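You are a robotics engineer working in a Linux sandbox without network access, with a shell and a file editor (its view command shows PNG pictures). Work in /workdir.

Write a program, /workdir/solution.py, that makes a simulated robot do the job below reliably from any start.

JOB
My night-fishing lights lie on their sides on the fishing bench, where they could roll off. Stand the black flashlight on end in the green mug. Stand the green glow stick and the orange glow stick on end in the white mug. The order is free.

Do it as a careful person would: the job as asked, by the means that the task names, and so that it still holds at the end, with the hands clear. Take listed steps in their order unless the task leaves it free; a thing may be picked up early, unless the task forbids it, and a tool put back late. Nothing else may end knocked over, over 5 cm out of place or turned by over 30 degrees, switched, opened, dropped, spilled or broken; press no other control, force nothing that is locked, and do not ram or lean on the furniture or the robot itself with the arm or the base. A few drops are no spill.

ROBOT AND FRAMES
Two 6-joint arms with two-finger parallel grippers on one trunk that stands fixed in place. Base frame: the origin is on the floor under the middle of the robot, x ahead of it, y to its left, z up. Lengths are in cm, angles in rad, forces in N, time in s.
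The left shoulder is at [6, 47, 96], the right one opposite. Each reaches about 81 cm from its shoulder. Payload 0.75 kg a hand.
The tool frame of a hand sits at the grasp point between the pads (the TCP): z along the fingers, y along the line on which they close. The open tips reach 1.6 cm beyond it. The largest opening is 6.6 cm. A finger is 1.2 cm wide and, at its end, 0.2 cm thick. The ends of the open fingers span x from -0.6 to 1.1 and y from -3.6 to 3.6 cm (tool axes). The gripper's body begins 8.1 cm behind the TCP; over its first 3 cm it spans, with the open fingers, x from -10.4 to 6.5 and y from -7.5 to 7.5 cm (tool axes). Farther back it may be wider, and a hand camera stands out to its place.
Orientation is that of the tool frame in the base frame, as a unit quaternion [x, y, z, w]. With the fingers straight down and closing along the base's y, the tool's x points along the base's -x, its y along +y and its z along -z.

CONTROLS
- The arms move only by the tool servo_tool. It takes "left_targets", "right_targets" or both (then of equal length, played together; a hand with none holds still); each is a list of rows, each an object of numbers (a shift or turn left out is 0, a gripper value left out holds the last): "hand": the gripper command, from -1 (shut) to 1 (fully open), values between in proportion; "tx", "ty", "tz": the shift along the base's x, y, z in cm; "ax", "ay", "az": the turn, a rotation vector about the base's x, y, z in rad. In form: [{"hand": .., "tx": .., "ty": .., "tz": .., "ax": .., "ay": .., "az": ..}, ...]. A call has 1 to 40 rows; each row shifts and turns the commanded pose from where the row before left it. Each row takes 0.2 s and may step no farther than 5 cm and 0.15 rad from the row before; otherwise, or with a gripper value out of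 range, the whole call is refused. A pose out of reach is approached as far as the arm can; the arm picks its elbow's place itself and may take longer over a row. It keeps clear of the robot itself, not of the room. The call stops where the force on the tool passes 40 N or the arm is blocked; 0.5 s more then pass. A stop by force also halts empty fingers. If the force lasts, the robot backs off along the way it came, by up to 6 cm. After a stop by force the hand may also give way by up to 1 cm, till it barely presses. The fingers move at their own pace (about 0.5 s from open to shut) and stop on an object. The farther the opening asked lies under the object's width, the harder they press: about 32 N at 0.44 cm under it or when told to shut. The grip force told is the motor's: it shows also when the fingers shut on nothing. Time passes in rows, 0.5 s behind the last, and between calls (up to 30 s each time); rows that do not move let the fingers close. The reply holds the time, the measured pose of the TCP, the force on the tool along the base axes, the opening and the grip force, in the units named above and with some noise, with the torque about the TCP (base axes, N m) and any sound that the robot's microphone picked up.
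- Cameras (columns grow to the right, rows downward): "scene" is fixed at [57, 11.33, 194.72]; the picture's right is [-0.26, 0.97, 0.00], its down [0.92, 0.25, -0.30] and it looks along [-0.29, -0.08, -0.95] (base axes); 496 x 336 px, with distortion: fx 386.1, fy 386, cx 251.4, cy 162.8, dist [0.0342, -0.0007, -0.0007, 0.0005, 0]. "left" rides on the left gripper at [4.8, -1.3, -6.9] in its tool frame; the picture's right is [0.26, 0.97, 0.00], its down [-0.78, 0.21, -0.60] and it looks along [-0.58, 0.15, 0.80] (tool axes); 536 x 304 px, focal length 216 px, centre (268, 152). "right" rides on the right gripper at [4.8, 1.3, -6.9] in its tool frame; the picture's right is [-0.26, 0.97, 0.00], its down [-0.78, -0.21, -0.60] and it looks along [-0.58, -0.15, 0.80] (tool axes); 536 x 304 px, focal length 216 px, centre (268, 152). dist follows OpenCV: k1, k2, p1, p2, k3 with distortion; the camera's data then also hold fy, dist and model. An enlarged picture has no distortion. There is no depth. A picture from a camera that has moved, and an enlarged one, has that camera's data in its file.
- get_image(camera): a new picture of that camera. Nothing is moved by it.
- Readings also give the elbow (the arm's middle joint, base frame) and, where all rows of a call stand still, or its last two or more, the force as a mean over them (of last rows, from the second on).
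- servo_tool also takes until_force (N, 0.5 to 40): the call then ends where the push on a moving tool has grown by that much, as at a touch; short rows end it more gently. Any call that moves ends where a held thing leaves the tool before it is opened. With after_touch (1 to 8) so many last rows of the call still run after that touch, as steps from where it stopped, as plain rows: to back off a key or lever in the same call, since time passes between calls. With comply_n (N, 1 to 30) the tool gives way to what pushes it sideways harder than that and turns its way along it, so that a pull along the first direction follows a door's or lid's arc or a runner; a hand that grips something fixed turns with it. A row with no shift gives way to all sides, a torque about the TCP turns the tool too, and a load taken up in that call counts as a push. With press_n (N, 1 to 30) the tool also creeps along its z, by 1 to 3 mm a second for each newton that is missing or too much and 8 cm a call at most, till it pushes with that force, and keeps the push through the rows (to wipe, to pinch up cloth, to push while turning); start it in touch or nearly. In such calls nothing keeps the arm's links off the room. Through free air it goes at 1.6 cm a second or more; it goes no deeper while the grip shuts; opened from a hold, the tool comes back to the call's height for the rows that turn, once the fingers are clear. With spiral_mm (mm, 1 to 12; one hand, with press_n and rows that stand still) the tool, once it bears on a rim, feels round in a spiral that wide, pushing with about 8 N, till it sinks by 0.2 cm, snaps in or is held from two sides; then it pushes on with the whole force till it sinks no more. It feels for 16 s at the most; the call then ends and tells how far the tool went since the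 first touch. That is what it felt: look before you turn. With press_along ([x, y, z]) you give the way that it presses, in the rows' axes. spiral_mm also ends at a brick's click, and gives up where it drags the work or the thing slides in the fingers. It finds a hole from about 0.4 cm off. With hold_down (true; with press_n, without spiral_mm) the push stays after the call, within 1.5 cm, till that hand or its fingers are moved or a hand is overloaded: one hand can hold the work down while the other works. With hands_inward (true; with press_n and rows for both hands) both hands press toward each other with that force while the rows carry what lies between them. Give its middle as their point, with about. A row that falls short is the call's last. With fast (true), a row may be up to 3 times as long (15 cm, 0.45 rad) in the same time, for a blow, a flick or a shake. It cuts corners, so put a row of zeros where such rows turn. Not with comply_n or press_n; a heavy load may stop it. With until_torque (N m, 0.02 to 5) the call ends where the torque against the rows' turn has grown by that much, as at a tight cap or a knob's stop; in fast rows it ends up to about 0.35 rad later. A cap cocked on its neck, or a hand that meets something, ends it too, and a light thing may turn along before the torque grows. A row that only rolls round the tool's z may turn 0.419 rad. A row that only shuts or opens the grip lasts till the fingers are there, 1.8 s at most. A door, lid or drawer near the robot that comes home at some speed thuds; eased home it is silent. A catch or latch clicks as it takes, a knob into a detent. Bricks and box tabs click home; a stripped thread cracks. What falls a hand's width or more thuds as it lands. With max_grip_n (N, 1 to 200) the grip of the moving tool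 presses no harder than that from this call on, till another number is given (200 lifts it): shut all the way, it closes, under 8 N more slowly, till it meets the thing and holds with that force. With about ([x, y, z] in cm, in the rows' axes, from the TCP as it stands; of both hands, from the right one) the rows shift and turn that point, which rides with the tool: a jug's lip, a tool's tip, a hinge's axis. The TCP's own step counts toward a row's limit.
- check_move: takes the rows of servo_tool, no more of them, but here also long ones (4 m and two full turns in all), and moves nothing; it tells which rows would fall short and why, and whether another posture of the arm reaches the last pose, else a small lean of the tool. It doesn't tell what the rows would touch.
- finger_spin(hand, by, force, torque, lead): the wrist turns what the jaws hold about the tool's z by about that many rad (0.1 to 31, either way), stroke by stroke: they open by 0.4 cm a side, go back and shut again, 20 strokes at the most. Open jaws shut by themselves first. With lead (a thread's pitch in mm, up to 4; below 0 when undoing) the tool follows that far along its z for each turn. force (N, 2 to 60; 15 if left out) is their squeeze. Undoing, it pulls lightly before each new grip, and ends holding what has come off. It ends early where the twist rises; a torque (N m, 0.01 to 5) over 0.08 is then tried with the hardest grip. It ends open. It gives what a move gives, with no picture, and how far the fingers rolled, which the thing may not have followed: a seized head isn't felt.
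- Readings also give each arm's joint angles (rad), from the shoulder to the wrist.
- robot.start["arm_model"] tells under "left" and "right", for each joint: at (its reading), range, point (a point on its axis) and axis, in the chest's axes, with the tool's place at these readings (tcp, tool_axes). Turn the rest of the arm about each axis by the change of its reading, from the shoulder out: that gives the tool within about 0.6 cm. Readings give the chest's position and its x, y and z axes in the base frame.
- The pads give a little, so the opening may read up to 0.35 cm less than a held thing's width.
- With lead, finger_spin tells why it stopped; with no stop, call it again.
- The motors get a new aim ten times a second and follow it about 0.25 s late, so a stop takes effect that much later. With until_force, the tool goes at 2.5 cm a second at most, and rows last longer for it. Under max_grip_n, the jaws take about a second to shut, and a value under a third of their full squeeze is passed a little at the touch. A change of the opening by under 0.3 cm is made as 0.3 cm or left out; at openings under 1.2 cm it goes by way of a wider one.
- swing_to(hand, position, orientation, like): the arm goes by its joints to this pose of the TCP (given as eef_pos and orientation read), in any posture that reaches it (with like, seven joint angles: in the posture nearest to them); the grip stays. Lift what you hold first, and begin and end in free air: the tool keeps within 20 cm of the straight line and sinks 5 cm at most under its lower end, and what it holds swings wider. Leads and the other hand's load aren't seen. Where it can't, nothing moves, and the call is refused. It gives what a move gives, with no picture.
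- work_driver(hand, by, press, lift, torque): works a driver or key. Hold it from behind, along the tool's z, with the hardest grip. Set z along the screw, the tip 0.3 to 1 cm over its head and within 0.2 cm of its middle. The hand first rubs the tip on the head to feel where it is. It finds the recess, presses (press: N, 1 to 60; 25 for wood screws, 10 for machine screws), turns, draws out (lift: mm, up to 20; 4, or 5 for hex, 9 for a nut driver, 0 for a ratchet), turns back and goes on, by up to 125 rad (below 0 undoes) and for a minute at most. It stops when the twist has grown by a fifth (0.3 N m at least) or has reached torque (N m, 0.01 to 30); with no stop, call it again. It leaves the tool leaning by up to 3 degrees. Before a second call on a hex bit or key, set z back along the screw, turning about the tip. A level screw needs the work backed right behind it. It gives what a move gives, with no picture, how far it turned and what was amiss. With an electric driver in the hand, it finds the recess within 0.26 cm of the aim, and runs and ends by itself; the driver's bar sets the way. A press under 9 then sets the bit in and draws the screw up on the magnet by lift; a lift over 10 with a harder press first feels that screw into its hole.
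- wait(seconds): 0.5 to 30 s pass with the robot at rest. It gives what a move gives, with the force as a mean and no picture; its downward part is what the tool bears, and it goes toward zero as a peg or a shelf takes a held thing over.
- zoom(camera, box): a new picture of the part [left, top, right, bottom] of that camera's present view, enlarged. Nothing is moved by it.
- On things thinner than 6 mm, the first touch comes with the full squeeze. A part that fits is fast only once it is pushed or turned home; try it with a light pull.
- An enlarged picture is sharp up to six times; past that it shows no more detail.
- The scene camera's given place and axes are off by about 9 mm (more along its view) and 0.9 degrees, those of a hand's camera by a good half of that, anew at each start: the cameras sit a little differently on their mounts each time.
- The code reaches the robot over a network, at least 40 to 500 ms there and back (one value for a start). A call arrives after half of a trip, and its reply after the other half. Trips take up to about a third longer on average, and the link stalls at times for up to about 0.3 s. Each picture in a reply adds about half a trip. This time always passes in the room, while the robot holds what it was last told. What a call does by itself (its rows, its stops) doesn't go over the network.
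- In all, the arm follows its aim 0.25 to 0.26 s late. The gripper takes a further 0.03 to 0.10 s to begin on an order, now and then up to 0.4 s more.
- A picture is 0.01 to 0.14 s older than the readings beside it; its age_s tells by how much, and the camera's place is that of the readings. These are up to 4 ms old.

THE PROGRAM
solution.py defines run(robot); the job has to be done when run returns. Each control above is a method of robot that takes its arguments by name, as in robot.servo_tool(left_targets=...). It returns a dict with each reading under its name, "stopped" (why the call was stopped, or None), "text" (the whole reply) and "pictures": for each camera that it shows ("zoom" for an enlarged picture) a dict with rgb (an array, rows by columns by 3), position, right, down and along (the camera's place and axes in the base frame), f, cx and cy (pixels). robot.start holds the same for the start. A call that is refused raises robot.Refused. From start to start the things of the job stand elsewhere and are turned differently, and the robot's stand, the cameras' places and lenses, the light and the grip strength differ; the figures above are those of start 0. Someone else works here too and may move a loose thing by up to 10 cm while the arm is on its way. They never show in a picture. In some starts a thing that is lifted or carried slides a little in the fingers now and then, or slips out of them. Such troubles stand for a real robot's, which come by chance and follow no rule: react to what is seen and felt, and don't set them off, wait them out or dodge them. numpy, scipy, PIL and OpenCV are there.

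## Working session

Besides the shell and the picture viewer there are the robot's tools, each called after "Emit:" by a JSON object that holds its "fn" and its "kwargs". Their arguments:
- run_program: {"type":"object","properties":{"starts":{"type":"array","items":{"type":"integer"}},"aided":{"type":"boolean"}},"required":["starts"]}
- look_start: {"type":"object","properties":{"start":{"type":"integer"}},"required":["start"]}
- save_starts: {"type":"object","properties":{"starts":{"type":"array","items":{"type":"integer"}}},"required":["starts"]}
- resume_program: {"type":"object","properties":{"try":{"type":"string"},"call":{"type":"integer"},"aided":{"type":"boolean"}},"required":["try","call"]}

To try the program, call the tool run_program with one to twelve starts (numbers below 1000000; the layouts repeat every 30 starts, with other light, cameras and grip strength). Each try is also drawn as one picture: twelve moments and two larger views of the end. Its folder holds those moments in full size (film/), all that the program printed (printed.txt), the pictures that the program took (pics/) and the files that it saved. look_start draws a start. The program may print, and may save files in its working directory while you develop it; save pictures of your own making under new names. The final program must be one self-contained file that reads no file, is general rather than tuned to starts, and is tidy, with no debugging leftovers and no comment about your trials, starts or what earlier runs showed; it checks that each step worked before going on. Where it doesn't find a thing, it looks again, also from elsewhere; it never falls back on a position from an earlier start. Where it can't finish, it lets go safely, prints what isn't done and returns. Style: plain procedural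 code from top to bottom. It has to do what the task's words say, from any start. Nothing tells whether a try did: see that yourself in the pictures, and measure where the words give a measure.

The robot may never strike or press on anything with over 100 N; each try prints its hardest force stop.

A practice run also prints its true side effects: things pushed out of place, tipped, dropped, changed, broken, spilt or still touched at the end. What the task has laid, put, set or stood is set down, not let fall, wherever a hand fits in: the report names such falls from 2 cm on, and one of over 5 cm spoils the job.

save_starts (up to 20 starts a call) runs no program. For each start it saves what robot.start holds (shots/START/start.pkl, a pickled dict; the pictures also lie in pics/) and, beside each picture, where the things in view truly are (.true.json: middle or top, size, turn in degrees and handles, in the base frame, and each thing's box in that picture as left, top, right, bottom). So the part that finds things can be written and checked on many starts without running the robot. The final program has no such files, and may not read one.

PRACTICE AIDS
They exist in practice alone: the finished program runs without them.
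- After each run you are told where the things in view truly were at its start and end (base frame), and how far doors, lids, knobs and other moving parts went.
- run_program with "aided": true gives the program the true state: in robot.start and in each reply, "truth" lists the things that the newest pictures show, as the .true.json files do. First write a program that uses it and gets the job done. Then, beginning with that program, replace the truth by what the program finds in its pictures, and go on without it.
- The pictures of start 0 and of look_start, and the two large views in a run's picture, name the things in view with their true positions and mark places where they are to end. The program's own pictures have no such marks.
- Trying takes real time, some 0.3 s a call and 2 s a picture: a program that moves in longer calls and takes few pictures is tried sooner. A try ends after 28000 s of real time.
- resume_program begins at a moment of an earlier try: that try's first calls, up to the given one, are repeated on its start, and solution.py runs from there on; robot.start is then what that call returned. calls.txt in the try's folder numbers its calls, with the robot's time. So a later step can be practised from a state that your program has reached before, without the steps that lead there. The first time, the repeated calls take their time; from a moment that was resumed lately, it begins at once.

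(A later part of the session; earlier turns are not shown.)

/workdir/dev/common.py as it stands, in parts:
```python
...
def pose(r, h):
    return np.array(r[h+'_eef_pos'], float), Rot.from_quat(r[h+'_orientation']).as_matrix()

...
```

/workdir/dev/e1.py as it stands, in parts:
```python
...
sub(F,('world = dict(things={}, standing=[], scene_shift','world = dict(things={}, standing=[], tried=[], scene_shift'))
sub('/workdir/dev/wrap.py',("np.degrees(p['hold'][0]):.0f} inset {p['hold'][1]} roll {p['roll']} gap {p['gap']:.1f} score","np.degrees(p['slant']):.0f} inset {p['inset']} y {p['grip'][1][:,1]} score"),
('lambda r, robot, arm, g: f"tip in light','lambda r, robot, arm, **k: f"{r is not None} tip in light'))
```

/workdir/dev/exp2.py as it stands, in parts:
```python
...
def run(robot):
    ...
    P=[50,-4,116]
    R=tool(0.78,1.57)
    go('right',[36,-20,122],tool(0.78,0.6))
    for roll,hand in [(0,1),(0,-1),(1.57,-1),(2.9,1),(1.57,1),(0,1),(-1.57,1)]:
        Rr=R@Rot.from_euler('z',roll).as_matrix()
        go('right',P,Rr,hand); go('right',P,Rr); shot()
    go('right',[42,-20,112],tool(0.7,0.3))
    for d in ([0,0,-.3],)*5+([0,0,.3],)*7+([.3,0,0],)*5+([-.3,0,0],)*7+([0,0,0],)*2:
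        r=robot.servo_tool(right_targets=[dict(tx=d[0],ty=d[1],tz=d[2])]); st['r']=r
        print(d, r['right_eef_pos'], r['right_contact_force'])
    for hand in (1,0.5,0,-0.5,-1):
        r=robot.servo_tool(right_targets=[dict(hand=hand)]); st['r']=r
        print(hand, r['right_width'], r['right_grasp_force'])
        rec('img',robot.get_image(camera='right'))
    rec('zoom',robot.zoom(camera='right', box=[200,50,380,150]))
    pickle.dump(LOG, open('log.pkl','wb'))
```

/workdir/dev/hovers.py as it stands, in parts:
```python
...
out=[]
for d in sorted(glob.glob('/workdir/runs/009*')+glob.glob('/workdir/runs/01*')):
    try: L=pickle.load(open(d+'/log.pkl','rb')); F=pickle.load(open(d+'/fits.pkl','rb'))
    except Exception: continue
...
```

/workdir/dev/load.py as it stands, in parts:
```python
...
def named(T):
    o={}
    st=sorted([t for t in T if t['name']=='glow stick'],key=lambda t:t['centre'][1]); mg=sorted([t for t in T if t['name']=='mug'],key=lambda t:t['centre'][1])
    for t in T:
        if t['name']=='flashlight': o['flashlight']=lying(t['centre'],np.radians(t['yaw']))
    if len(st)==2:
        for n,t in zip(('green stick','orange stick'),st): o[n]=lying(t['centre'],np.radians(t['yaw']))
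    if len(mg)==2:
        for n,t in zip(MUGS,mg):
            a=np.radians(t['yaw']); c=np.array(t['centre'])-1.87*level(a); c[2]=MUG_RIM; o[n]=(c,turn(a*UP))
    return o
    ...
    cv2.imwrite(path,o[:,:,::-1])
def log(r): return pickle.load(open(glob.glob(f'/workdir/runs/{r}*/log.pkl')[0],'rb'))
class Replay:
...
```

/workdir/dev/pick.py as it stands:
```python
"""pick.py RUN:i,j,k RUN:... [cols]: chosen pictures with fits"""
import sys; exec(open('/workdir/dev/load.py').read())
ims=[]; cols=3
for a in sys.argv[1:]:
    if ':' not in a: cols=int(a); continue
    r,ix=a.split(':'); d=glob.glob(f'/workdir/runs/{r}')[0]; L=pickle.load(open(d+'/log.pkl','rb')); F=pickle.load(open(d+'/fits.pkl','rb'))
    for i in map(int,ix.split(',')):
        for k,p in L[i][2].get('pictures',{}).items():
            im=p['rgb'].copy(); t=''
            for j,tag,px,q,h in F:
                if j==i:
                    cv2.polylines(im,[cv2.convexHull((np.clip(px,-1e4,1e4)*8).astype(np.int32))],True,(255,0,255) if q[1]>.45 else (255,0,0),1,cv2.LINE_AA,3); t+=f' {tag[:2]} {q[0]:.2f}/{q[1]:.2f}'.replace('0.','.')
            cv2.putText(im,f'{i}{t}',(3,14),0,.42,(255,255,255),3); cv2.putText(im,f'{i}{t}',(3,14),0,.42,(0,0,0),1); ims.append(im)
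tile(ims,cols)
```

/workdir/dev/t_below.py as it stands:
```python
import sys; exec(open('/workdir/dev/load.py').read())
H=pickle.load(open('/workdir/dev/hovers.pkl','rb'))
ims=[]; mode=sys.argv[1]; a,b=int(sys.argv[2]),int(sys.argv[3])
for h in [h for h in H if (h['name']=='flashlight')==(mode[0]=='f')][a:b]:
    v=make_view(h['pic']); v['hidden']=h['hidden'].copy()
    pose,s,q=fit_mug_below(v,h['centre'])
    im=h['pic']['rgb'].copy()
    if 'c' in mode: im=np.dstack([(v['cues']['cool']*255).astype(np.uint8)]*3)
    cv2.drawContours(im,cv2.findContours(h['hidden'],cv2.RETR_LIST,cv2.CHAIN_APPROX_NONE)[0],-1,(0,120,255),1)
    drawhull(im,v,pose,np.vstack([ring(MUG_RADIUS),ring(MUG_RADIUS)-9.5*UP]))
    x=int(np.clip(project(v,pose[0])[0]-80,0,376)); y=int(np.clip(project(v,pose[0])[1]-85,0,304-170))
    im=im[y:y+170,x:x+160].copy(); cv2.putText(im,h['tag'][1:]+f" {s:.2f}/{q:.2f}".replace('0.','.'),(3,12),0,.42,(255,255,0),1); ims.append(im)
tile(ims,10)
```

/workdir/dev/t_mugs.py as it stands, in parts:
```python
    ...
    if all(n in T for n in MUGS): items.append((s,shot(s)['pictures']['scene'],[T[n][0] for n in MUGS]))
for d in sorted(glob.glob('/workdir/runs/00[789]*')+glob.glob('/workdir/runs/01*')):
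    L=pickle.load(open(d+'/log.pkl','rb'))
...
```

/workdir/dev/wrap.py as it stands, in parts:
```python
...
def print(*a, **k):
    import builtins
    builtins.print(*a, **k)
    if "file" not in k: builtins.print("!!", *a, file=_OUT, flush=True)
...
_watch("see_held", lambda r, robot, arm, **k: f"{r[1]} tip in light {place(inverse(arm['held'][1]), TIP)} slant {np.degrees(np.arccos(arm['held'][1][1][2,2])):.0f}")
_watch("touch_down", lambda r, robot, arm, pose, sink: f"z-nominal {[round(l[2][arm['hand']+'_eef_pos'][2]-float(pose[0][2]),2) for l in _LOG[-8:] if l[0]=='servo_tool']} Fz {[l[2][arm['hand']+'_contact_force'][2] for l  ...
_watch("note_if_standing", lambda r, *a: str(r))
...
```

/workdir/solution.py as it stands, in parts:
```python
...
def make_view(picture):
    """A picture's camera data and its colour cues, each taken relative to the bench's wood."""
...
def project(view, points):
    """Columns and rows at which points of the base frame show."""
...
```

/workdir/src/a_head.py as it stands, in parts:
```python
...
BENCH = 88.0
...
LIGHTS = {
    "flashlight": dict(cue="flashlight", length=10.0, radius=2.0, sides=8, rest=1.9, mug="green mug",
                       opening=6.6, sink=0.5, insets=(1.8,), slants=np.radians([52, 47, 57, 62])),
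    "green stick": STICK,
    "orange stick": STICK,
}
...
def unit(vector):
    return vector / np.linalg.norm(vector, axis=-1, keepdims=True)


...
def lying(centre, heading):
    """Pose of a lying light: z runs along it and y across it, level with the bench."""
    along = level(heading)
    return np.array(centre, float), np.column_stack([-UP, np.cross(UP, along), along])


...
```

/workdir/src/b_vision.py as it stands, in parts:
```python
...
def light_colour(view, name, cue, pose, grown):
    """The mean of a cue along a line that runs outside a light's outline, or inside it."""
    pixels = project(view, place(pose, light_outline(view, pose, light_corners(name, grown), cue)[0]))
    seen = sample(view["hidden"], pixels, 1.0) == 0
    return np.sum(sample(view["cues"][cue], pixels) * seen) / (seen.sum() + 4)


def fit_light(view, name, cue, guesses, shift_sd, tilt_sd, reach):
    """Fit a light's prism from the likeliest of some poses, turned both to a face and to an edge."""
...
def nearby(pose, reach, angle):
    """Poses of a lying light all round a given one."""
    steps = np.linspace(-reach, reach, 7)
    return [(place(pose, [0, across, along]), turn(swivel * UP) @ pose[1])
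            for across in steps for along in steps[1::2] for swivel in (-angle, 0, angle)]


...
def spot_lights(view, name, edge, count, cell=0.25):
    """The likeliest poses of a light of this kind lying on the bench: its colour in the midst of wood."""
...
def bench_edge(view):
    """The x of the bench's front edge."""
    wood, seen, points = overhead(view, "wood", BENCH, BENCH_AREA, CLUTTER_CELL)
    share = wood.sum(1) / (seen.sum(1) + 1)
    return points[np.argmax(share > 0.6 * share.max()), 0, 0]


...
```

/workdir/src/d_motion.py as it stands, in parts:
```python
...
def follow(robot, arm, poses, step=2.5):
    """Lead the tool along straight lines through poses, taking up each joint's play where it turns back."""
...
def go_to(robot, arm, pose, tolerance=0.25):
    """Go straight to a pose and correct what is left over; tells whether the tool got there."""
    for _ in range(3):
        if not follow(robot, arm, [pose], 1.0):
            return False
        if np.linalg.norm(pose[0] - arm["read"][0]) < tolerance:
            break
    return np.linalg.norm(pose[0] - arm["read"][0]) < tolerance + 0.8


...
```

View /workdir/dev/v.png

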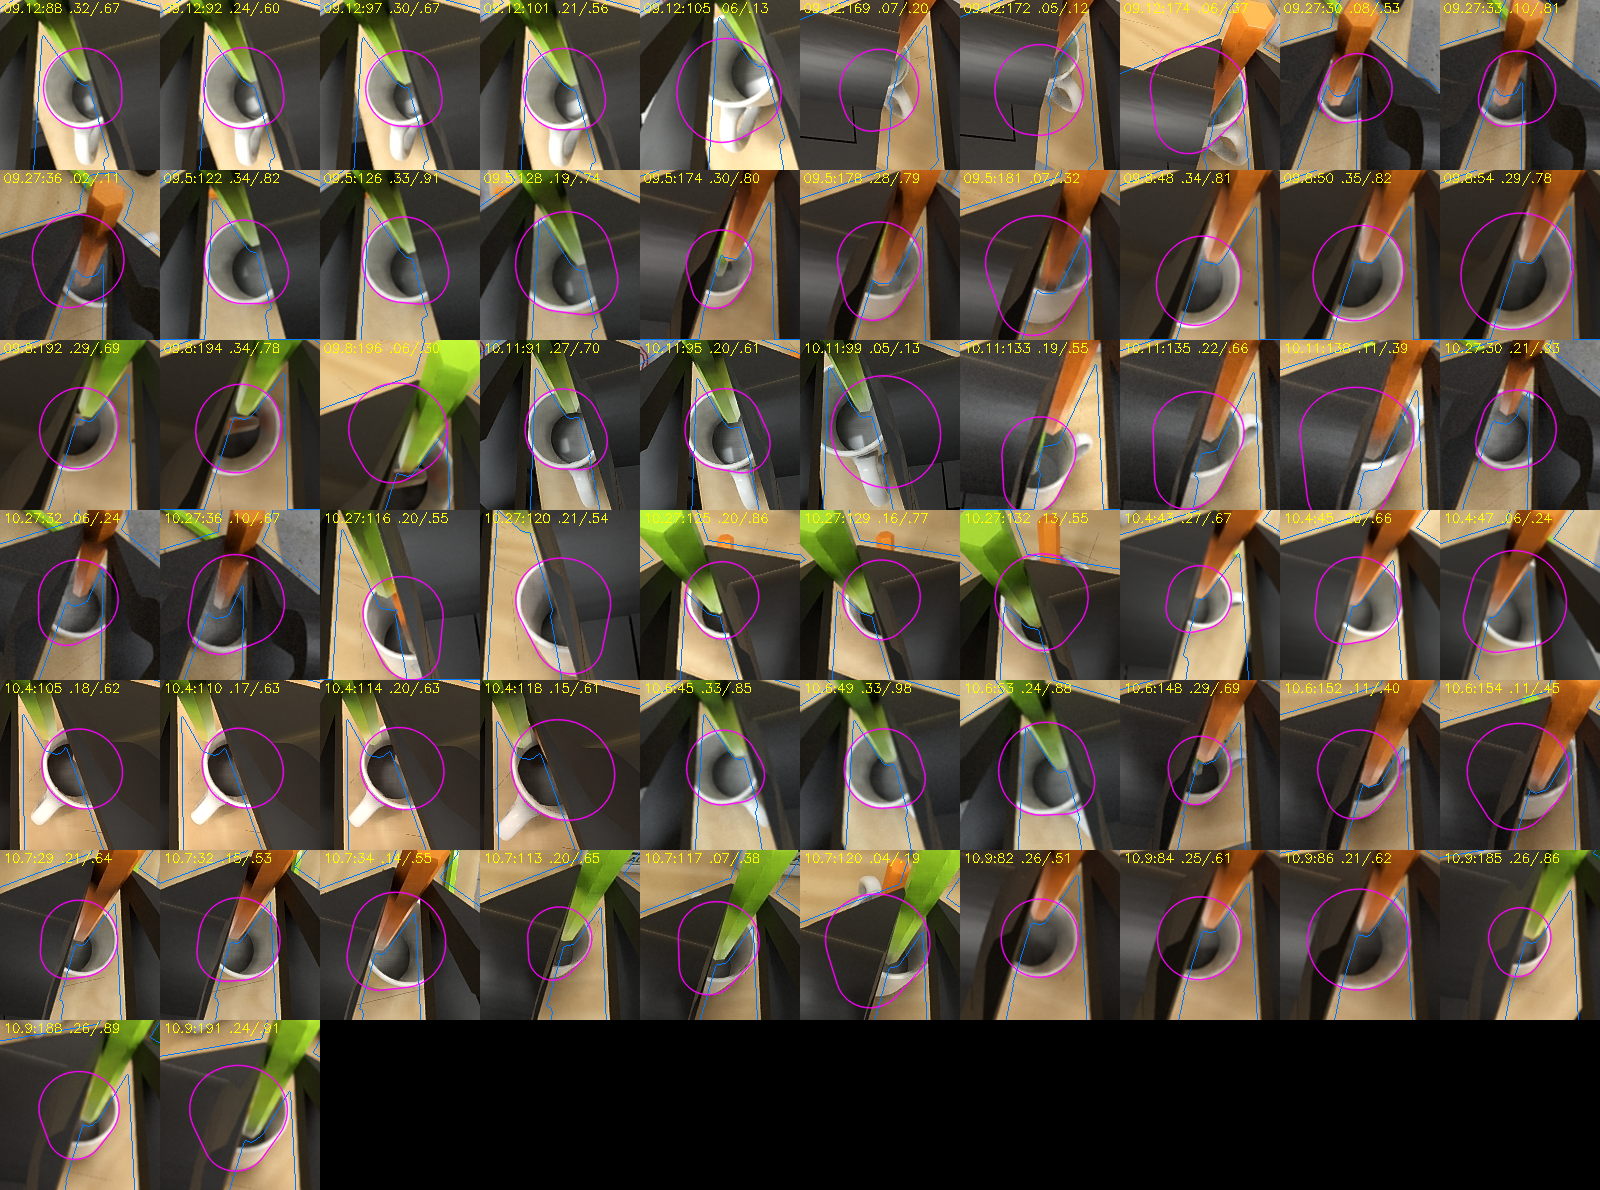

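```bash
cd /workdir; echo == 4; grep -E "survey|plan_next|note_if|!!" runs/010_start4/dev.txt | sed -n '16,24p' | cut -c1-250; echo == 6;  grep -E "survey|plan_next|note_if|!!" runs/010_start6/dev.txt | cut -c1-250; echo == 7;  grep -E "survey|plan_next|note_if|!!" runs/010_start7/dev.txt | cut -c1-250; sed -n '/^\[76\] see/,/^\[9[0-9]\] survey/p' runs/010_start7/dev.txt | cut -c1-200;  echo == 9; grep -E "plan_next|note_if|!!|see_held|set_fingers: 0" runs/010_start9/dev.txt | cut -c1-150 | head -32
```

```text
== 4
[151] note_if_standing: False
[152] plan_next: flashlight right direct True slant 62 inset 1.8 y [0.18 0.98 0.  ] score 2.5
[188] note_if_standing: True
[194] survey: {'green mug': ([ 49.11, -29.39,  97.5 ]), 'white mug': ([46.27,  4.24, 97.5 ]), 'orange stick': ([48.21,  3.59, 95.49]), 'flashlight': ([ 49.51, -29.89,  93.43])}['orange stick', 'flashlight']
[212] note_if_standing: False
[218] survey: {'green mug': ([ 49.13, -29.39,  97.5 ]), 'white mug': ([46.27,  4.24, 97.5 ]), 'orange stick': ([48.22,  3.59, 95.49]), 'flashlight': ([ 49.53, -29.89,  93.43])}['orange stick', 'flashlight']
[236] note_if_standing: False
[243] survey: {'green mug': ([ 49.1 , -29.38,  97.5 ]), 'white mug': ([46.27,  4.24, 97.5 ]), 'orange stick': ([48.22,  3.59, 95.49]), 'flashlight': ([ 72.47, -44.64,  89.9 ])}['orange stick']
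[261] note_if_standing: False
== 6
[8] survey: {'green mug': ([ 48.81, -22.91,  97.5 ]), 'white mug': ([44.73,  9.9 , 97.5 ]), 'flashlight': ([ 61.28, -57.06,  89.9 ]), 'orange stick': ([46.46, 24.39, 88.7 ]), 'green stick': ([ 37.94, -13.29,  88.7 ])}[]
[11] plan_next: green stick right direct True slant 67 inset 3.0 y [0. 1. 0.] score 4.7
!! The green stick is not where it was.
[27] survey: {'green mug': ([ 49.15, -25.11,  97.5 ]), 'white mug': ([45.08,  7.72, 97.5 ]), 'flashlight': ([ 61.66, -59.25,  89.9 ]), 'orange stick': ([46.8, 22.2, 88.7]), 'green stick': ([ 42.94, -10.6 ,  88.7 ])}[]
[27] plan_next: green stick right direct True slant 60 inset 3.0 y [0. 1. 0.] score 4.1
[68] note_if_standing: True
[74] survey: {'green mug': ([ 49.15, -25.11,  97.5 ]), 'white mug': ([45.07,  7.72, 97.5 ]), 'green stick': ([46.57,  8.97, 95.5 ]), 'flashlight': ([ 61.54, -59.25,  89.9 ]), 'orange stick': ([46.8, 22.2, 88.7])}['green stick']
[74] plan_next: orange stick left direct True slant 80 inset 4.0 y [-0.18  0.98  0.  ] score 3.7
[108] survey: {'green mug': ([ 49.15, -25.11,  97.5 ]), 'white mug': ([45.07,  7.72, 97.5 ]), 'green stick': ([46.57,  8.97, 95.5 ]), 'flashlight': ([ 61.67, -59.25,  89.9 ]), 'orange stick': ([44.69, 23.17, 88.7 ])}['green stick']
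[108] plan_next: orange stick left direct True slant 60 inset 3.0 y [0. 1. 0.] score 5.0
!!    STOPPED 122 stopped in row 8 (left hand): the held thing left the tool; the commanded pose is now the measured one
!! The orange stick is not in the fingers.
[128] survey: {'green mug': ([ 49.15, -25.11,  97.5 ]), 'white mug': ([45.07,  7.72, 97.5 ]), 'green stick': ([46.58,  8.97, 95.5 ]), 'flashlight': ([ 61.56, -59.26,  89.9 ]), 'orange stick': ([44.67, 23.92, 88.7 ])}['green stick']
[128] plan_next: orange stick left direct True slant 60 inset 3.0 y [0. 1. 0.] score 4.6
[165] note_if_standing: True
[171] survey: {'green mug': ([ 49.15, -25.11,  97.5 ]), 'white mug': ([45.06,  7.73, 97.5 ]), 'green stick': ([46.57,  8.98, 95.5 ]), 'orange stick': ([44.94,  6.46, 95.45]), 'flashlight': ([ 61.56, -59.25,  89.9 ])}['green stick', 'orange stick']
[175] survey: {'green mug': ([ 49.16, -25.11,  97.5 ]), 'white mug': ([45.07,  7.73, 97.5 ]), 'green stick': ([46.57,  8.98, 95.5 ]), 'orange stick': ([44.95,  6.46, 95.45]), 'flashlight': ([ 61.67, -59.25,  89.9 ])}['green stick', 'orange stick']
[179] survey: {'green mug': ([ 49.15, -25.11,  97.5 ]), 'white mug': ([45.06,  7.73, 97.5 ]), 'green stick': ([46.57,  8.98, 95.5 ]), 'orange stick': ([44.94,  6.46, 95.45]), 'flashlight': ([ 61.53, -59.26,  89.9 ])}['green stick', 'orange stick']
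[183] survey: {'green mug': ([ 49.15, -25.11,  97.5 ]), 'white mug': ([45.07,  7.73, 97.5 ]), 'green stick': ([46.57,  8.98, 95.5 ]), 'orange stick': ([44.95,  6.46, 95.45]), 'flashlight': ([ 61.56, -59.25,  89.9 ])}['green stick', 'orange stick']
!! Not done: the flashlight does not stand in the green mug.
!! The green stick stands in the white mug.
!! The orange stick stands in the white mug.
== 7
[8] survey: {'green mug': ([ 51.59, -24.59,  97.5 ]), 'white mug': ([47.43,  5.97, 97.5 ]), 'flashlight': ([ 38.8 , -26.35,  89.9 ]), 'green stick': ([ 41.12, -12.47,  88.7 ]), 'orange stick': ([45.18, 20.88, 88.7 ])}[]
[11] plan_next: orange stick left direct True slant 60 inset 3.0 y [0. 1. 0.] score 5.0
[45] note_if_standing: True
[51] survey: {'green mug': ([ 50.9 , -24.17,  97.5 ]), 'white mug': ([46.74,  6.39, 97.5 ]), 'orange stick': ([47.9 ,  5.08, 95.31]), 'flashlight': ([ 38.11, -25.93,  89.9 ]), 'green stick': ([ 40.43, -12.05,  88.7 ])}['orange stick']
[51] plan_next: flashlight right direct True slant 52 inset 1.8 y [0.18 0.98 0.  ] score 4.7
[87] note_if_standing: True
[93] survey: {'green mug': ([ 50.67, -23.8 ,  97.5 ]), 'white mug': ([46.74,  6.39, 97.5 ]), 'orange stick': ([47.9 ,  5.08, 95.31]), 'flashlight': ([ 63.86, -12.4 ,  89.9 ]), 'green stick': ([ 40.43, -12.05,  88.7 ])}['orange stick']
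[93] plan_next: green stick left direct True slant 60 inset 4.0 y [0. 1. 0.] score 4.3
[129] note_if_standing: True
[134] survey: {'green mug': ([ 50.67, -23.8 ,  97.5 ]), 'white mug': ([46.74,  6.39, 97.5 ]), 'orange stick': ([47.91,  5.08, 95.31]), 'green stick': ([46.59,  5.95, 95.44]), 'flashlight': ([ 63.85, -13.35,  89.9 ])}['orange stick', 'green stick']
[138] survey: {'green mug': ([ 50.67, -23.8 ,  97.5 ]), 'white mug': ([46.74,  6.39, 97.5 ]), 'orange stick': ([47.91,  5.08, 95.31]), 'green stick': ([46.59,  5.95, 95.44]), 'flashlight': ([ 63.85, -13.38,  89.9 ])}['orange stick', 'green stick']
[142] survey: {'green mug': ([ 50.67, -23.8 ,  97.5 ]), 'white mug': ([46.74,  6.39, 97.5 ]), 'orange stick': ([47.91,  5.08, 95.31]), 'green stick': ([46.59,  5.95, 95.44]), 'flashlight': ([ 63.85, -13.38,  89.9 ])}['orange stick', 'green stick']
[146] survey: {'green mug': ([ 50.67, -23.8 ,  97.5 ]), 'white mug': ([46.74,  6.39, 97.5 ]), 'orange stick': ([47.91,  5.08, 95.31]), 'green stick': ([46.59,  5.95, 95.44]), 'flashlight': ([ 63.86, -12.4 ,  89.9 ])}['orange stick', 'green stick']
!! Not done: the flashlight does not stand in the green mug.
!! The green stick stands in the white mug.
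!! The orange stick stands in the white mug.
[76] see_held: True tip in light [ 0.91 -0.69 -3.25] slant 49
[76] fit_mug: mug [ 51.43 -23.72  97.54] z[-0.  0.  1.] q 0.25 0.64
[79] go_to: True [ 51.22 -23.54  99.08] err [ 0.07  0.02 -0.16] 0.6
[83] touch_down: z-nominal [0.65, 0.43, 0.54, 0.11, -0.18, -0.2, -0.18] Fz [1.2, 4.6, 5.7, -6.0]
[84] set_fingers: 4.7 -> 4.7 at [ 51.01 -23.49  98.31] F [-5.2, -5.2, -6.0] play [ 2.03 16.97  4.    2.52  2.31  1.68]
[86] set_fingers: 6.6 -> 6.59 at [ 48.2  -20.99 102.04] F [1.4, 0.5, -8.4] play [ 2.03 16.97  4.    2.52  2.31  1.68]
[87] fit_mug: mug [ 51.12 -23.43  98.03] z[-0.04 -0.01  1.  ] q 0.56 0.56
[87] fit_mug: mug [ 51.12 -23.43  98.02] z[-0.05 -0.01  1.  ] q 0.56 0.56
[87] locate_mug: [ 50.93 -23.47  97.94] twist [-0.67 -1.18 -0.78]
[87] fit_light: flashlight [ 50.07 -22.84  94.1 ] z[ 0.11 -0.09 -0.99] q 0.82 0.82
[87] note_if_standing: True
[88] swing: True [ 30.22 -46.97 117.17] q [ 0.03 -0.3   1.5  -0.03  1.97  0.04]
[93] survey: {'green mug': ([ 50.67, -23.8 ,  97.5 ]), 'white mug': ([46.74,  6.39, 97.5 ]), 'orange stick': ([47.9 ,  5.08, 95.31]), 'flashlight': ([ 63.86, -12.4 ,  89.9 ]), 'green stick': ([ 40.43,
== 9
[11] plan_next: flashlight right direct True slant 52 inset 1.8 y [0. 1. 0.] score 5.0
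[24] set_fingers: 0.0 -> 3.78 at [ 33.72 -16.3   89.63] F [-3.2, -5.8, -2.8] play [ 4.   16.   10.72  4.    4.    1.6 ]
[25] see_held: True tip in light [ 1.29 -0.61 -2.19] slant 48
[28] see_held: True tip in light [ 1.3  -0.6  -2.17] slant 48
[30] see_held: False tip in light [ 1.3  -0.6  -2.17] slant 48
!! The flashlight has slid in the fingers.
[33] see_held: True tip in light [ 1.32 -0.59 -2.15] slant 48
[35] see_held: False tip in light [ 1.32 -0.59 -2.15] slant 48
!! The flashlight has slid in the fingers.
[38] see_held: True tip in light [ 1.33 -0.58 -2.13] slant 48
[40] see_held: False tip in light [ 1.33 -0.58 -2.13] slant 48
!! The flashlight has slid in the fingers.
[43] see_held: True tip in light [ 1.34 -0.58 -2.11] slant 48
[45] see_held: False tip in light [ 1.34 -0.58 -2.11] slant 48
!! The flashlight has slid in the fingers.
[65] plan_next: orange stick left direct True slant 60 inset 3.0 y [0. 1. 0.] score 5.0
[76] set_fingers: 0.0 -> 1.46 at [32.82 28.08 89.6 ] F [-7.4, 3.2, -4.0] play [ 4. 16. 10.  4.  4.  4.]
[77] see_held: True tip in light [ 0.27  0.04 -3.98] slant 57
[80] see_held: True tip in light [ 0.25  0.04 -4.04] slant 58
[82] see_held: True tip in light [ 0.18  0.04 -4.07] slant 58
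[84] see_held: True tip in light [ 0.13  0.03 -4.11] slant 58
[86] see_held: True tip in light [ 0.13  0.03 -4.12] slant 58
[95] note_if_standing: True
[101] plan_next: flashlight right direct True slant 57 inset 1.8 y [0. 1. 0.] score 4.7
[114] set_fingers: 0.0 -> 3.65 at [ 35.94 -17.05  90.99] F [-3.0, -3.2, -2.7] play [ 3.87 16.    7.91  4.41  3.71  5.07]
[115] see_held: True tip in light [ 0.79  0.03 -3.13] slant 59
[118] see_held: True tip in light [ 0.86  0.02 -3.07] slant 59
[120] see_held: True tip in light [ 0.86  0.02 -3.07] slant 59
[123] see_held: True tip in light [ 0.86  0.02 -3.07] slant 59
[127] see_held: True tip in light [ 0.86  0.02 -3.07] slant 59
[131] see_held: True tip in light [ 0.86  0.02 -3.07] slant 59
[141] note_if_standing: False
```

```bash
cd /workdir && python dev/pick.py '010_start6:3,6,7' '010_start7:89,92' '010_start4:241,242' '010_start9:25,28,30,115,141' 3
```

```text
(no output)
```

View /workdir/dev/v.png

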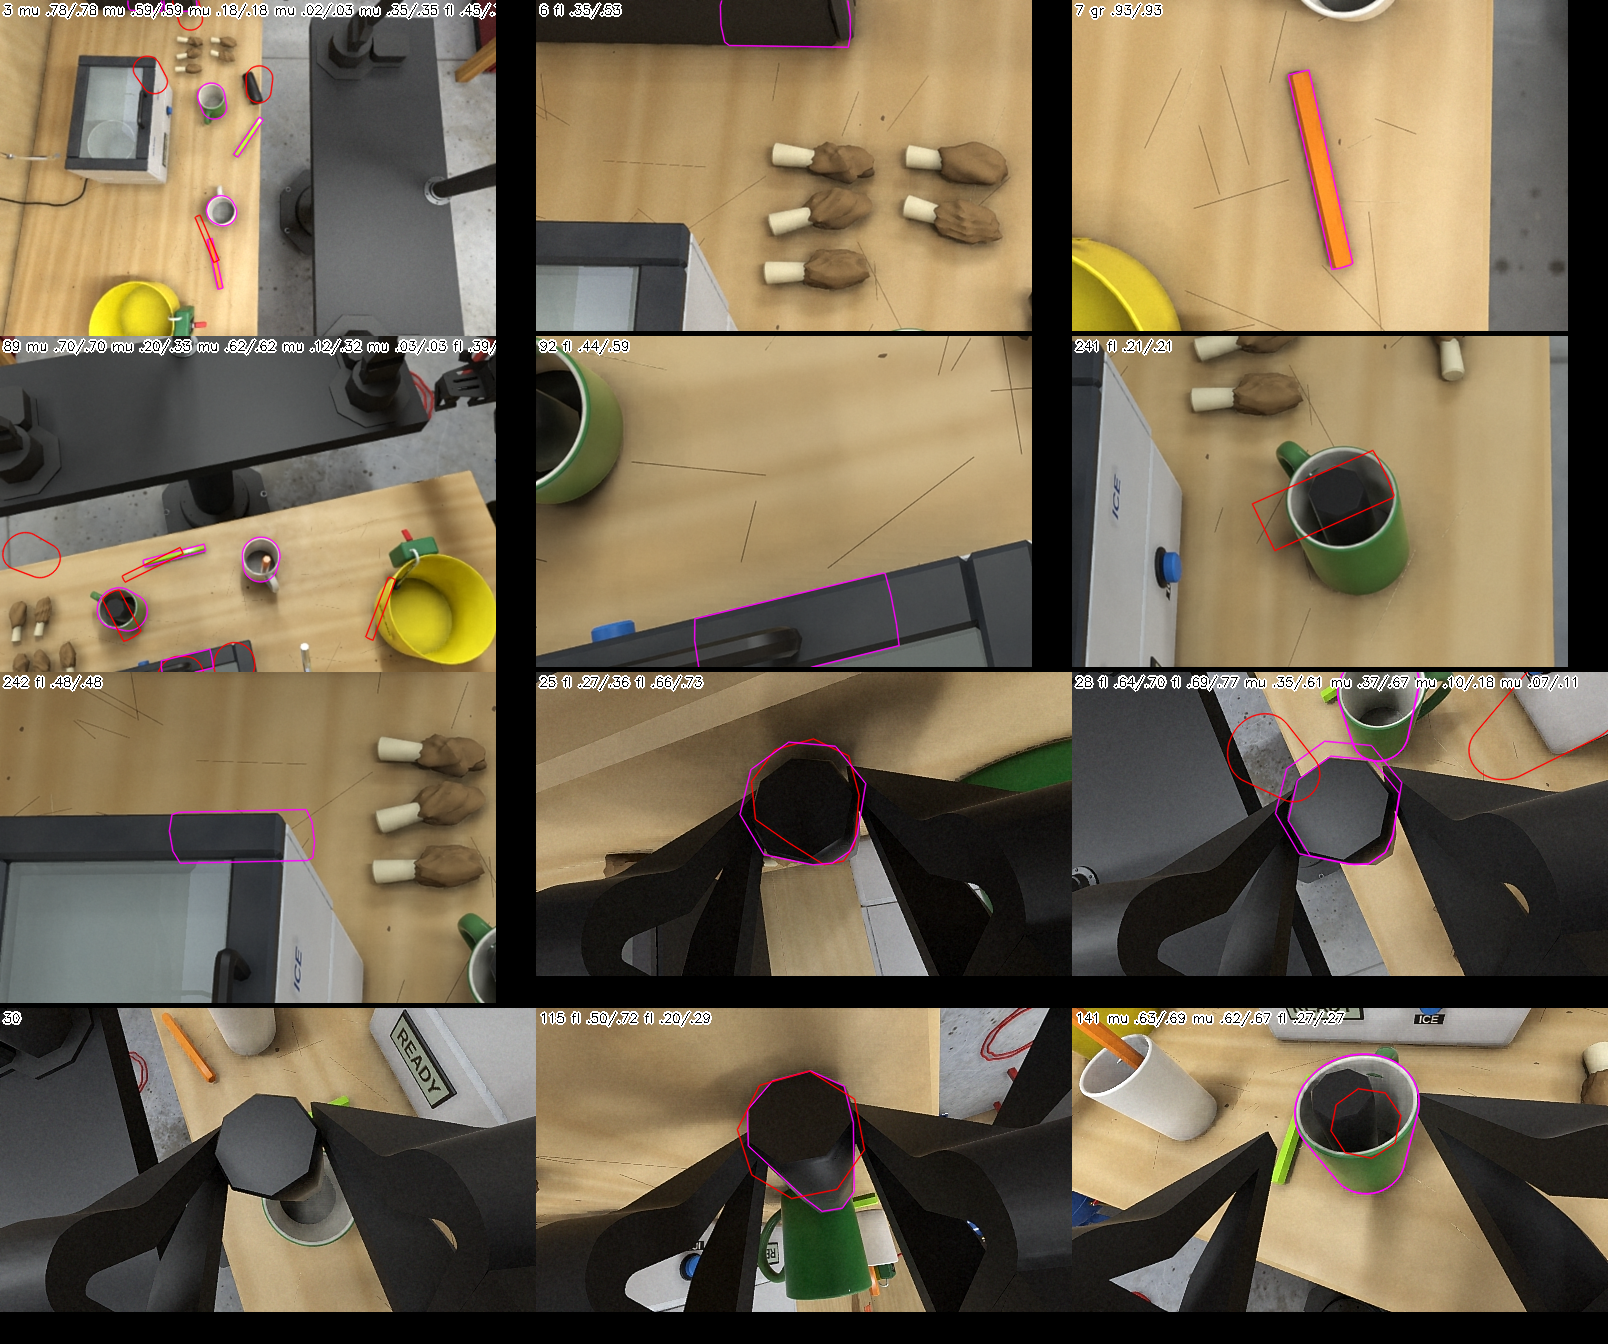

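```bash
cd /workdir && cat >> dev/wrap.py <<'EOF'
import copy as _copy
_STATES = []
def _keep(name, grab):
    f = globals()[name]
    def g(*a, **k):
        arm, extra = grab(*a, **k)
        _STATES.append(dict(fn=name, i=len(_LOG), arm=_copy.deepcopy({x: y for x, y in arm.items() if x != "view"}), **_copy.deepcopy(extra)))
        return f(*a, **k)
    globals()[name] = g
_keep("see_held", lambda robot, arm, **k: (arm, dict(k=k)))
_keep("note_if_standing", lambda arm, view, w, name: (arm, dict(things=w["things"], standing=w["standing"], name=name)))
_keep("locate_mug", lambda arm, view, w, name, reach: (arm, dict(things=w["things"], standing=w["standing"], name=name, reach=reach)))
_keep("release_pose", lambda w, arm: (arm, dict(things=w["things"], standing=w["standing"])))
_run2 = run
def run(robot):
    try: _run2(robot)
    finally: pickle.dump(_STATES, open("states.pkl", "wb"))
EOF
cat > dev/replay.py <<'EOF'
"""replay.py SOLUTION RUN...: feed a run's logged replies to the code that made it, to get states.pkl"""
import sys,os,pickle,glob,shutil
class Rep:
    Refused=Exception
    def __init__(s,L): s.L,s.i,s.start=L,0,L[0][2]
    def __getattr__(s,name):
        def call(**k):
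            s.i+=1; assert s.L[s.i][0]==name,(s.i,name); return s.L[s.i][2]
        return call
src=open(sys.argv[1]).read(); w=open('/workdir/dev/wrap.py').read(); src+=w[w.index('import copy as'):]
for d in sys.argv[2:]:
    d=os.path.abspath(d); os.makedirs('/tmp/rep',exist_ok=True); here=os.getcwd(); os.chdir('/tmp/rep'); g={}
    exec(src,g)
    try: g['run'](Rep(pickle.load(open(d+'/log.pkl','rb'))))
    except AssertionError as e: print('diverged',e)
    shutil.copy('states.pkl',d); os.chdir(here); print(d,len(g['_STATES']))
EOF
cp solution.py dev/sol_010.py; python dev/replay.py dev/sol_010.py runs/010_* | grep -v -E "^The|^Not|STOP"
python - <<'EOF'
exec(open('/workdir/dev/load.py').read())
L=log('010_start4')
for i in range(109,127):
    l=L[i]
    if l[0]=='servo_tool': print(i,'cmd dz %.2f'%sum(r.get('tz',0) for r in l[1]['right_targets']),l[2]['right_eef_pos'],l[2]['right_contact_force'],l[2]['right_width'],l[2]['right_grasp_force'])
# zoom fits true/false
import re
ts=[];fs=[]
for d in sorted(glob.glob('/workdir/runs/00[789]*')+glob.glob('/workdir/runs/01*')):
    L=pickle.load(open(d+'/log.pkl','rb')); F=pickle.load(open(d+'/fits.pkl','rb'))
    for i,tag,px,q,h in F:
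        if L[i][0]=='zoom' and tag!='mug':
            T=L[i][2].get('truth'); 
            if T is None: continue
            T=T['things'] if isinstance(T,dict) else T; v=make_view(L[i][2]['pictures']['zoom'])
            ds=[np.linalg.norm(project(v,np.array(t['centre']))-px.mean(0)) for t in T if t['name']==('flashlight' if tag=='flashlight' else 'glow stick') and t['centre'][2]<91]
            (ts if ds and min(ds)<75 else fs).append((round(q[0],2),round(q[1],2),tag[:2],d[-10:].replace('_start','.'),i))
print(len(ts),[tuple(map(str,t)) for t in sorted(ts)[:14]]); print(len(fs),[tuple(map(str,t)) for t in sorted(fs)[-10:]])
EOF
```

```text
/workdir/runs/010_start11 37
/workdir/runs/010_start27 40
/workdir/runs/010_start4 62
/workdir/runs/010_start6 25
/workdir/runs/010_start7 36
/workdir/runs/010_start9 55
109 cmd dz -4.08 [43.02, 4.93, 112.62] [3.0, 2.3, 6.5] 1.26 32.6
111 cmd dz 1.49 [43.41, 4.33, 111.54] [18.0, 18.6, 5.4] 1.26 33.1
112 cmd dz -1.37 [43.7, 4.37, 112.22] [-13.4, -14.8, -5.1] 1.26 32.7
113 cmd dz -1.04 [43.59, 4.34, 111.66] [-7.8, -8.9, -2.7] 1.26 33.0
115 cmd dz -5.19 [42.73, 4.51, 109.68] [9.3, 10.4, 19.8] 1.26 33.0
116 cmd dz -1.51 [43.5, 4.51, 109.73] [-16.4, -12.0, 13.2] 1.26 32.9
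117 cmd dz -3.26 [43.65, 4.59, 107.6] [-3.7, 0.1, 26.1] 1.26 32.9
119 cmd dz -5.46 [44.06, 4.65, 102.62] [-0.2, 1.0, 29.9] 1.32 31.9
120 cmd dz 2.20 [43.19, 4.51, 102.36] [10.9, 12.7, 20.4] 1.26 33.0
121 cmd dz -1.58 [43.48, 4.74, 102.32] [-16.9, -11.9, 19.5] 1.26 32.9
122 cmd dz -1.73 [43.76, 4.65, 102.0] [3.7, 9.1, 31.7] 1.26 33.6
123 cmd dz 2.29 [43.86, 4.5, 101.92] [-5.3, -0.8, 17.6] 1.26 33.2
124 cmd dz 0.00 [44.0, 3.87, 97.81] [0.0, 1.2, 3.7] 2.36 0.2
125 cmd dz 3.43 [43.04, -0.32, 98.92] [14.5, 14.9, -2.0] 2.36 0.3
126 cmd dz 0.00 [42.95, -0.39, 98.96] [11.4, 13.5, -3.8] 6.58 0.0
141 [('0.23', '0.23', 'fl', '007.2', '148'), ('0.24', '0.24', 'fl', '007.2', '55'), ('0.25', '0.25', 'fl', '007.2', '6'), ('0.25', '0.25', 'fl', '007.2', '70'), ('0.26', '0.26', 'fl', '007.2', '111'), ('0.5', '0.5', 'gr', '008.8', '281'), ('0.52', '0.52', 'gr', '008.8', '307'), ('0.53', '0.53', 'gr', '008.8', '326'), ('0.56', '0.56', 'fl', '010.9', '100'), ('0.57', '0.57', 'fl', '010.9', '63'), ('0.64', '0.64', 'fl', '010.7', '6'), ('0.64', '0.64', 'fl', '010.7', '50'), ('0.65', '0.65', 'fl', '008.2', '25'), ('0.68', '0.68', 'fl', '008.2', '6')]
82 [('0.44', '0.59', 'fl', '010.7', '146'), ('0.47', '0.47', 'fl', '010.4', '441'), ('0.48', '0.48', 'fl', '010.4', '242'), ('0.48', '0.48', 'fl', '010.4', '356'), ('0.48', '0.48', 'fl', '010.4', '385'), ('0.49', '0.49', 'fl', '010.4', '271'), ('0.5', '0.5', 'fl', '010.4', '327'), ('0.6', '0.6', 'gr', '010.4', '8'), ('0.61', '0.61', 'gr', '010.4', '25'), ('0.61', '0.61', 'gr', '010.4', '63')]
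```

```bash
cd /workdir && cat > dev/t_zoom.py <<'EOF'
exec(open('/workdir/dev/load.py').read())
def back(v,px,z):
    d=v['pose'][1]@np.r_[(px-[v['cx']-.5,v['cy']-.5])/v['f'],1]; return v['pose'][0]+d*(z-v['pose'][0][2])/d[2]
ts=[];fs=[];seen=set()
for d in sorted(glob.glob('/workdir/runs/00[89]*')+glob.glob('/workdir/runs/01*')):
    L=pickle.load(open(d+'/log.pkl','rb')); F=pickle.load(open(d+'/fits.pkl','rb'))
    for i,tag,px,q,h in F:
        if L[i][0]=='zoom' and tag!='mug' and q[0]>.3:
            T=L[i][2].get('truth')
            if T is None: continue
            T=T['things'] if isinstance(T,dict) else T; v=make_view(L[i][2]['pictures']['zoom']); n=len(px)//2; z=BENCH+LIGHTS[tag]['rest']
            a,b=back(v,px[:n].mean(0),z),back(v,px[n:].mean(0),z); pose=lying((a+b)/2,np.arctan2(*(b-a)[1::-1]))
            key=(d,tag,*np.round(pose[0]/3))
            if key in seen: continue
            seen.add(key)
            ds=[np.linalg.norm(np.array(t['centre'])-pose[0]) for t in T if t['name']==('flashlight' if tag=='flashlight' else 'glow stick') and t['centre'][2]<91]
            cue=LIGHTS[tag]['cue']; inn,out,wood=light_colour(v,tag,cue,pose,-.4),light_colour(v,tag,cue,pose,1.0),light_colour(v,tag,'wood',pose,1.2)
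            (ts if ds and min(ds)<6.5 else fs).append((q[0]+inn-out,f"{tag[:2]} {d.split('/')[-1]}:{i} q {q[0]:.2f} in {inn:.2f} out {out:.2f} wood {wood:.2f} sum {q[0]+inn-out:.2f}"))
print(len(ts)); print('\n'.join(t[1] for t in sorted(ts)[:14])); print(len(fs)); print('\n'.join(t[1] for t in sorted(fs)[-8:]))
EOF
python dev/t_zoom.py; python - <<'EOF'
exec(open('/workdir/dev/load.py').read())
L=log('010_start6'); v=make_view(L[3][2]['pictures']['scene']); e=bench_edge(v); print(e)
for g in spot_lights(v,'flashlight',e,5): print(g[0], fit_light(v,'flashlight','flashlight',nearby(g,1.5,.12),[1,1,.03],[.1,.02],3)[1:])
EOF
```

```text
57
gr 008_start8:281 q 0.50 in 0.60 out 0.08 wood 0.87 sum 1.02
gr 010_start4:8 q 0.60 in 0.65 out 0.03 wood 0.88 sum 1.22
fl 010_start7:6 q 0.64 in 0.89 out 0.07 wood 0.63 sum 1.46
gr 008_start12:8 q 0.78 in 0.79 out 0.07 wood 0.76 sum 1.50
gr 009_start12:8 q 0.78 in 0.79 out 0.07 wood 0.76 sum 1.50
fl 008_start2:6 q 0.68 in 0.93 out 0.07 wood 0.56 sum 1.53
gr 010_start6:8 q 0.79 in 0.76 out 0.00 wood 0.73 sum 1.55
gr 010_start11:8 q 0.79 in 0.76 out 0.00 wood 0.96 sum 1.55
gr 010_start6:27 q 0.78 in 0.79 out 0.00 wood 0.96 sum 1.57
gr 010_start7:8 q 0.77 in 0.81 out 0.00 wood 0.96 sum 1.58
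fl 009_start27:6 q 0.74 in 0.91 out 0.07 wood 0.72 sum 1.58
fl 010_start27:6 q 0.74 in 0.91 out 0.07 wood 0.72 sum 1.58
gr 010_start7:7 q 0.77 in 0.83 out 0.00 wood 0.96 sum 1.60
gr 010_start27:8 q 0.75 in 0.85 out 0.00 wood 0.96 sum 1.60
6
fl 009_start5:59 q 0.36 in 0.88 out 0.49 wood 0.45 sum 0.75
fl 010_start4:242 q 0.48 in 0.41 out 0.09 wood 0.54 sum 0.80
gr 009_start12:186 q 0.39 in 0.51 out 0.08 wood 0.63 sum 0.81
fl 010_start7:134 q 0.43 in 0.58 out 0.16 wood 0.59 sum 0.85
fl 010_start7:92 q 0.44 in 0.59 out 0.16 wood 0.55 sum 0.87
fl 010_start6:6 q 0.35 in 0.87 out 0.19 wood 0.77 sum 1.02
35.0
[ 61.5  -56.75  89.9 ] (np.float64(0.45), np.float64(0.703125))
[ 71.5  -56.25  89.9 ] (np.float64(0.35), np.float64(0.5737704918032787))
[ 37.5 -29.   89.9] (np.float64(0.8), np.float64(0.8))
[ 58.5 -54.   89.9] (np.float64(0.14), np.float64(0.15053763440860216))
[ 73.25 -53.    89.9 ] (np.float64(0.0), np.float64(0.0))
```

```bash
cd /workdir && cat > /tmp/t.py <<'EOF'
import sys,os,pickle,glob,io,contextlib
import numpy as np
exec(open('/workdir/dev/replay.py').read().split("src=open")[0])
src=open('/workdir/dev/sol_010.py').read().replace('''        if not follow(robot, arm, [pose], 1.0):
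            return False
''','''        a=arm["read"][0]
        if not follow(robot, arm, [pose], 1.0):
            return False
        OUT.append((_, len(_LOG)-1, np.linalg.norm(pose[0]-a), (pose[0]-arm["read"][0])@unit(pose[0]-a), arm["read"][0][2]-pose[0][2], np.linalg.norm(pose[0]-arm["read"][0]), bool(arm["held"])))
''')
os.chdir('/tmp/rep'); A=[]
for d in sorted(glob.glob('/workdir/runs/010*')):
    g={'OUT':[]}; exec(src,g)
    with contextlib.redirect_stdout(io.StringIO()): g['run'](Rep(pickle.load(open(d+'/log.pkl','rb'))))
    A+=[(d[-2:],*o) for o in g['OUT']]
for k in range(3):
    B=[a for a in A if a[1]==k]; print(k,len(B),'short pct',np.percentile([a[4] for a in B],[5,50,90,97]).round(2),'err',np.percentile([a[6] for a in B],[50,90,97]).round(2))
for a in sorted(A,key=lambda a:-a[6])[:16]: print(a[0],a[1],a[2],'len %.1f short %.2f dz %.2f err %.2f'%a[3:7],a[7])
EOF
python /tmp/t.py
```

```text
0 122 short pct [-0.49  0.05  0.21  0.48] err [0.26 0.61 0.87]
1 54 short pct [-0.31 -0.02  0.36  1.01] err [0.27 0.59 1.06]
2 30 short pct [-0.48  0.04  0.22  0.31] err [0.19 0.4  0.62]
t4 0 115 len 4.4 short 2.25 dz 2.30 err 2.47 True
t4 1 116 len 2.5 short 2.23 dz 2.35 err 2.35 True
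27 0 117 len 4.0 short -1.52 dz -1.56 err 1.56 True
27 1 118 len 1.6 short 1.35 dz -1.36 err 1.36 True
t6 0 136 len 2.0 short 0.96 dz 1.07 err 1.08 False
t6 0 46 len 2.0 short -0.76 dz -0.90 err 0.90 True
t4 1 112 len 0.3 short 0.45 dz 0.85 err 0.86 True
11 0 92 len 2.0 short -0.81 dz -0.81 err 0.85 True
t6 1 137 len 1.1 short 0.77 dz 0.75 err 0.80 False
t9 0 128 len 4.2 short 0.47 dz 0.51 err 0.77 True
27 0 133 len 5.5 short -0.49 dz -0.48 err 0.76 True
t6 2 138 len 0.8 short -0.68 dz -0.74 err 0.75 False
27 0 130 len 4.2 short -0.64 dz -0.62 err 0.73 True
11 1 97 len 0.6 short -0.56 dz 0.70 err 0.73 True
t4 0 119 len 5.7 short 0.56 dz 0.54 err 0.72 True
t6 0 91 len 11.4 short 0.04 dz 0.06 err 0.63 True
```

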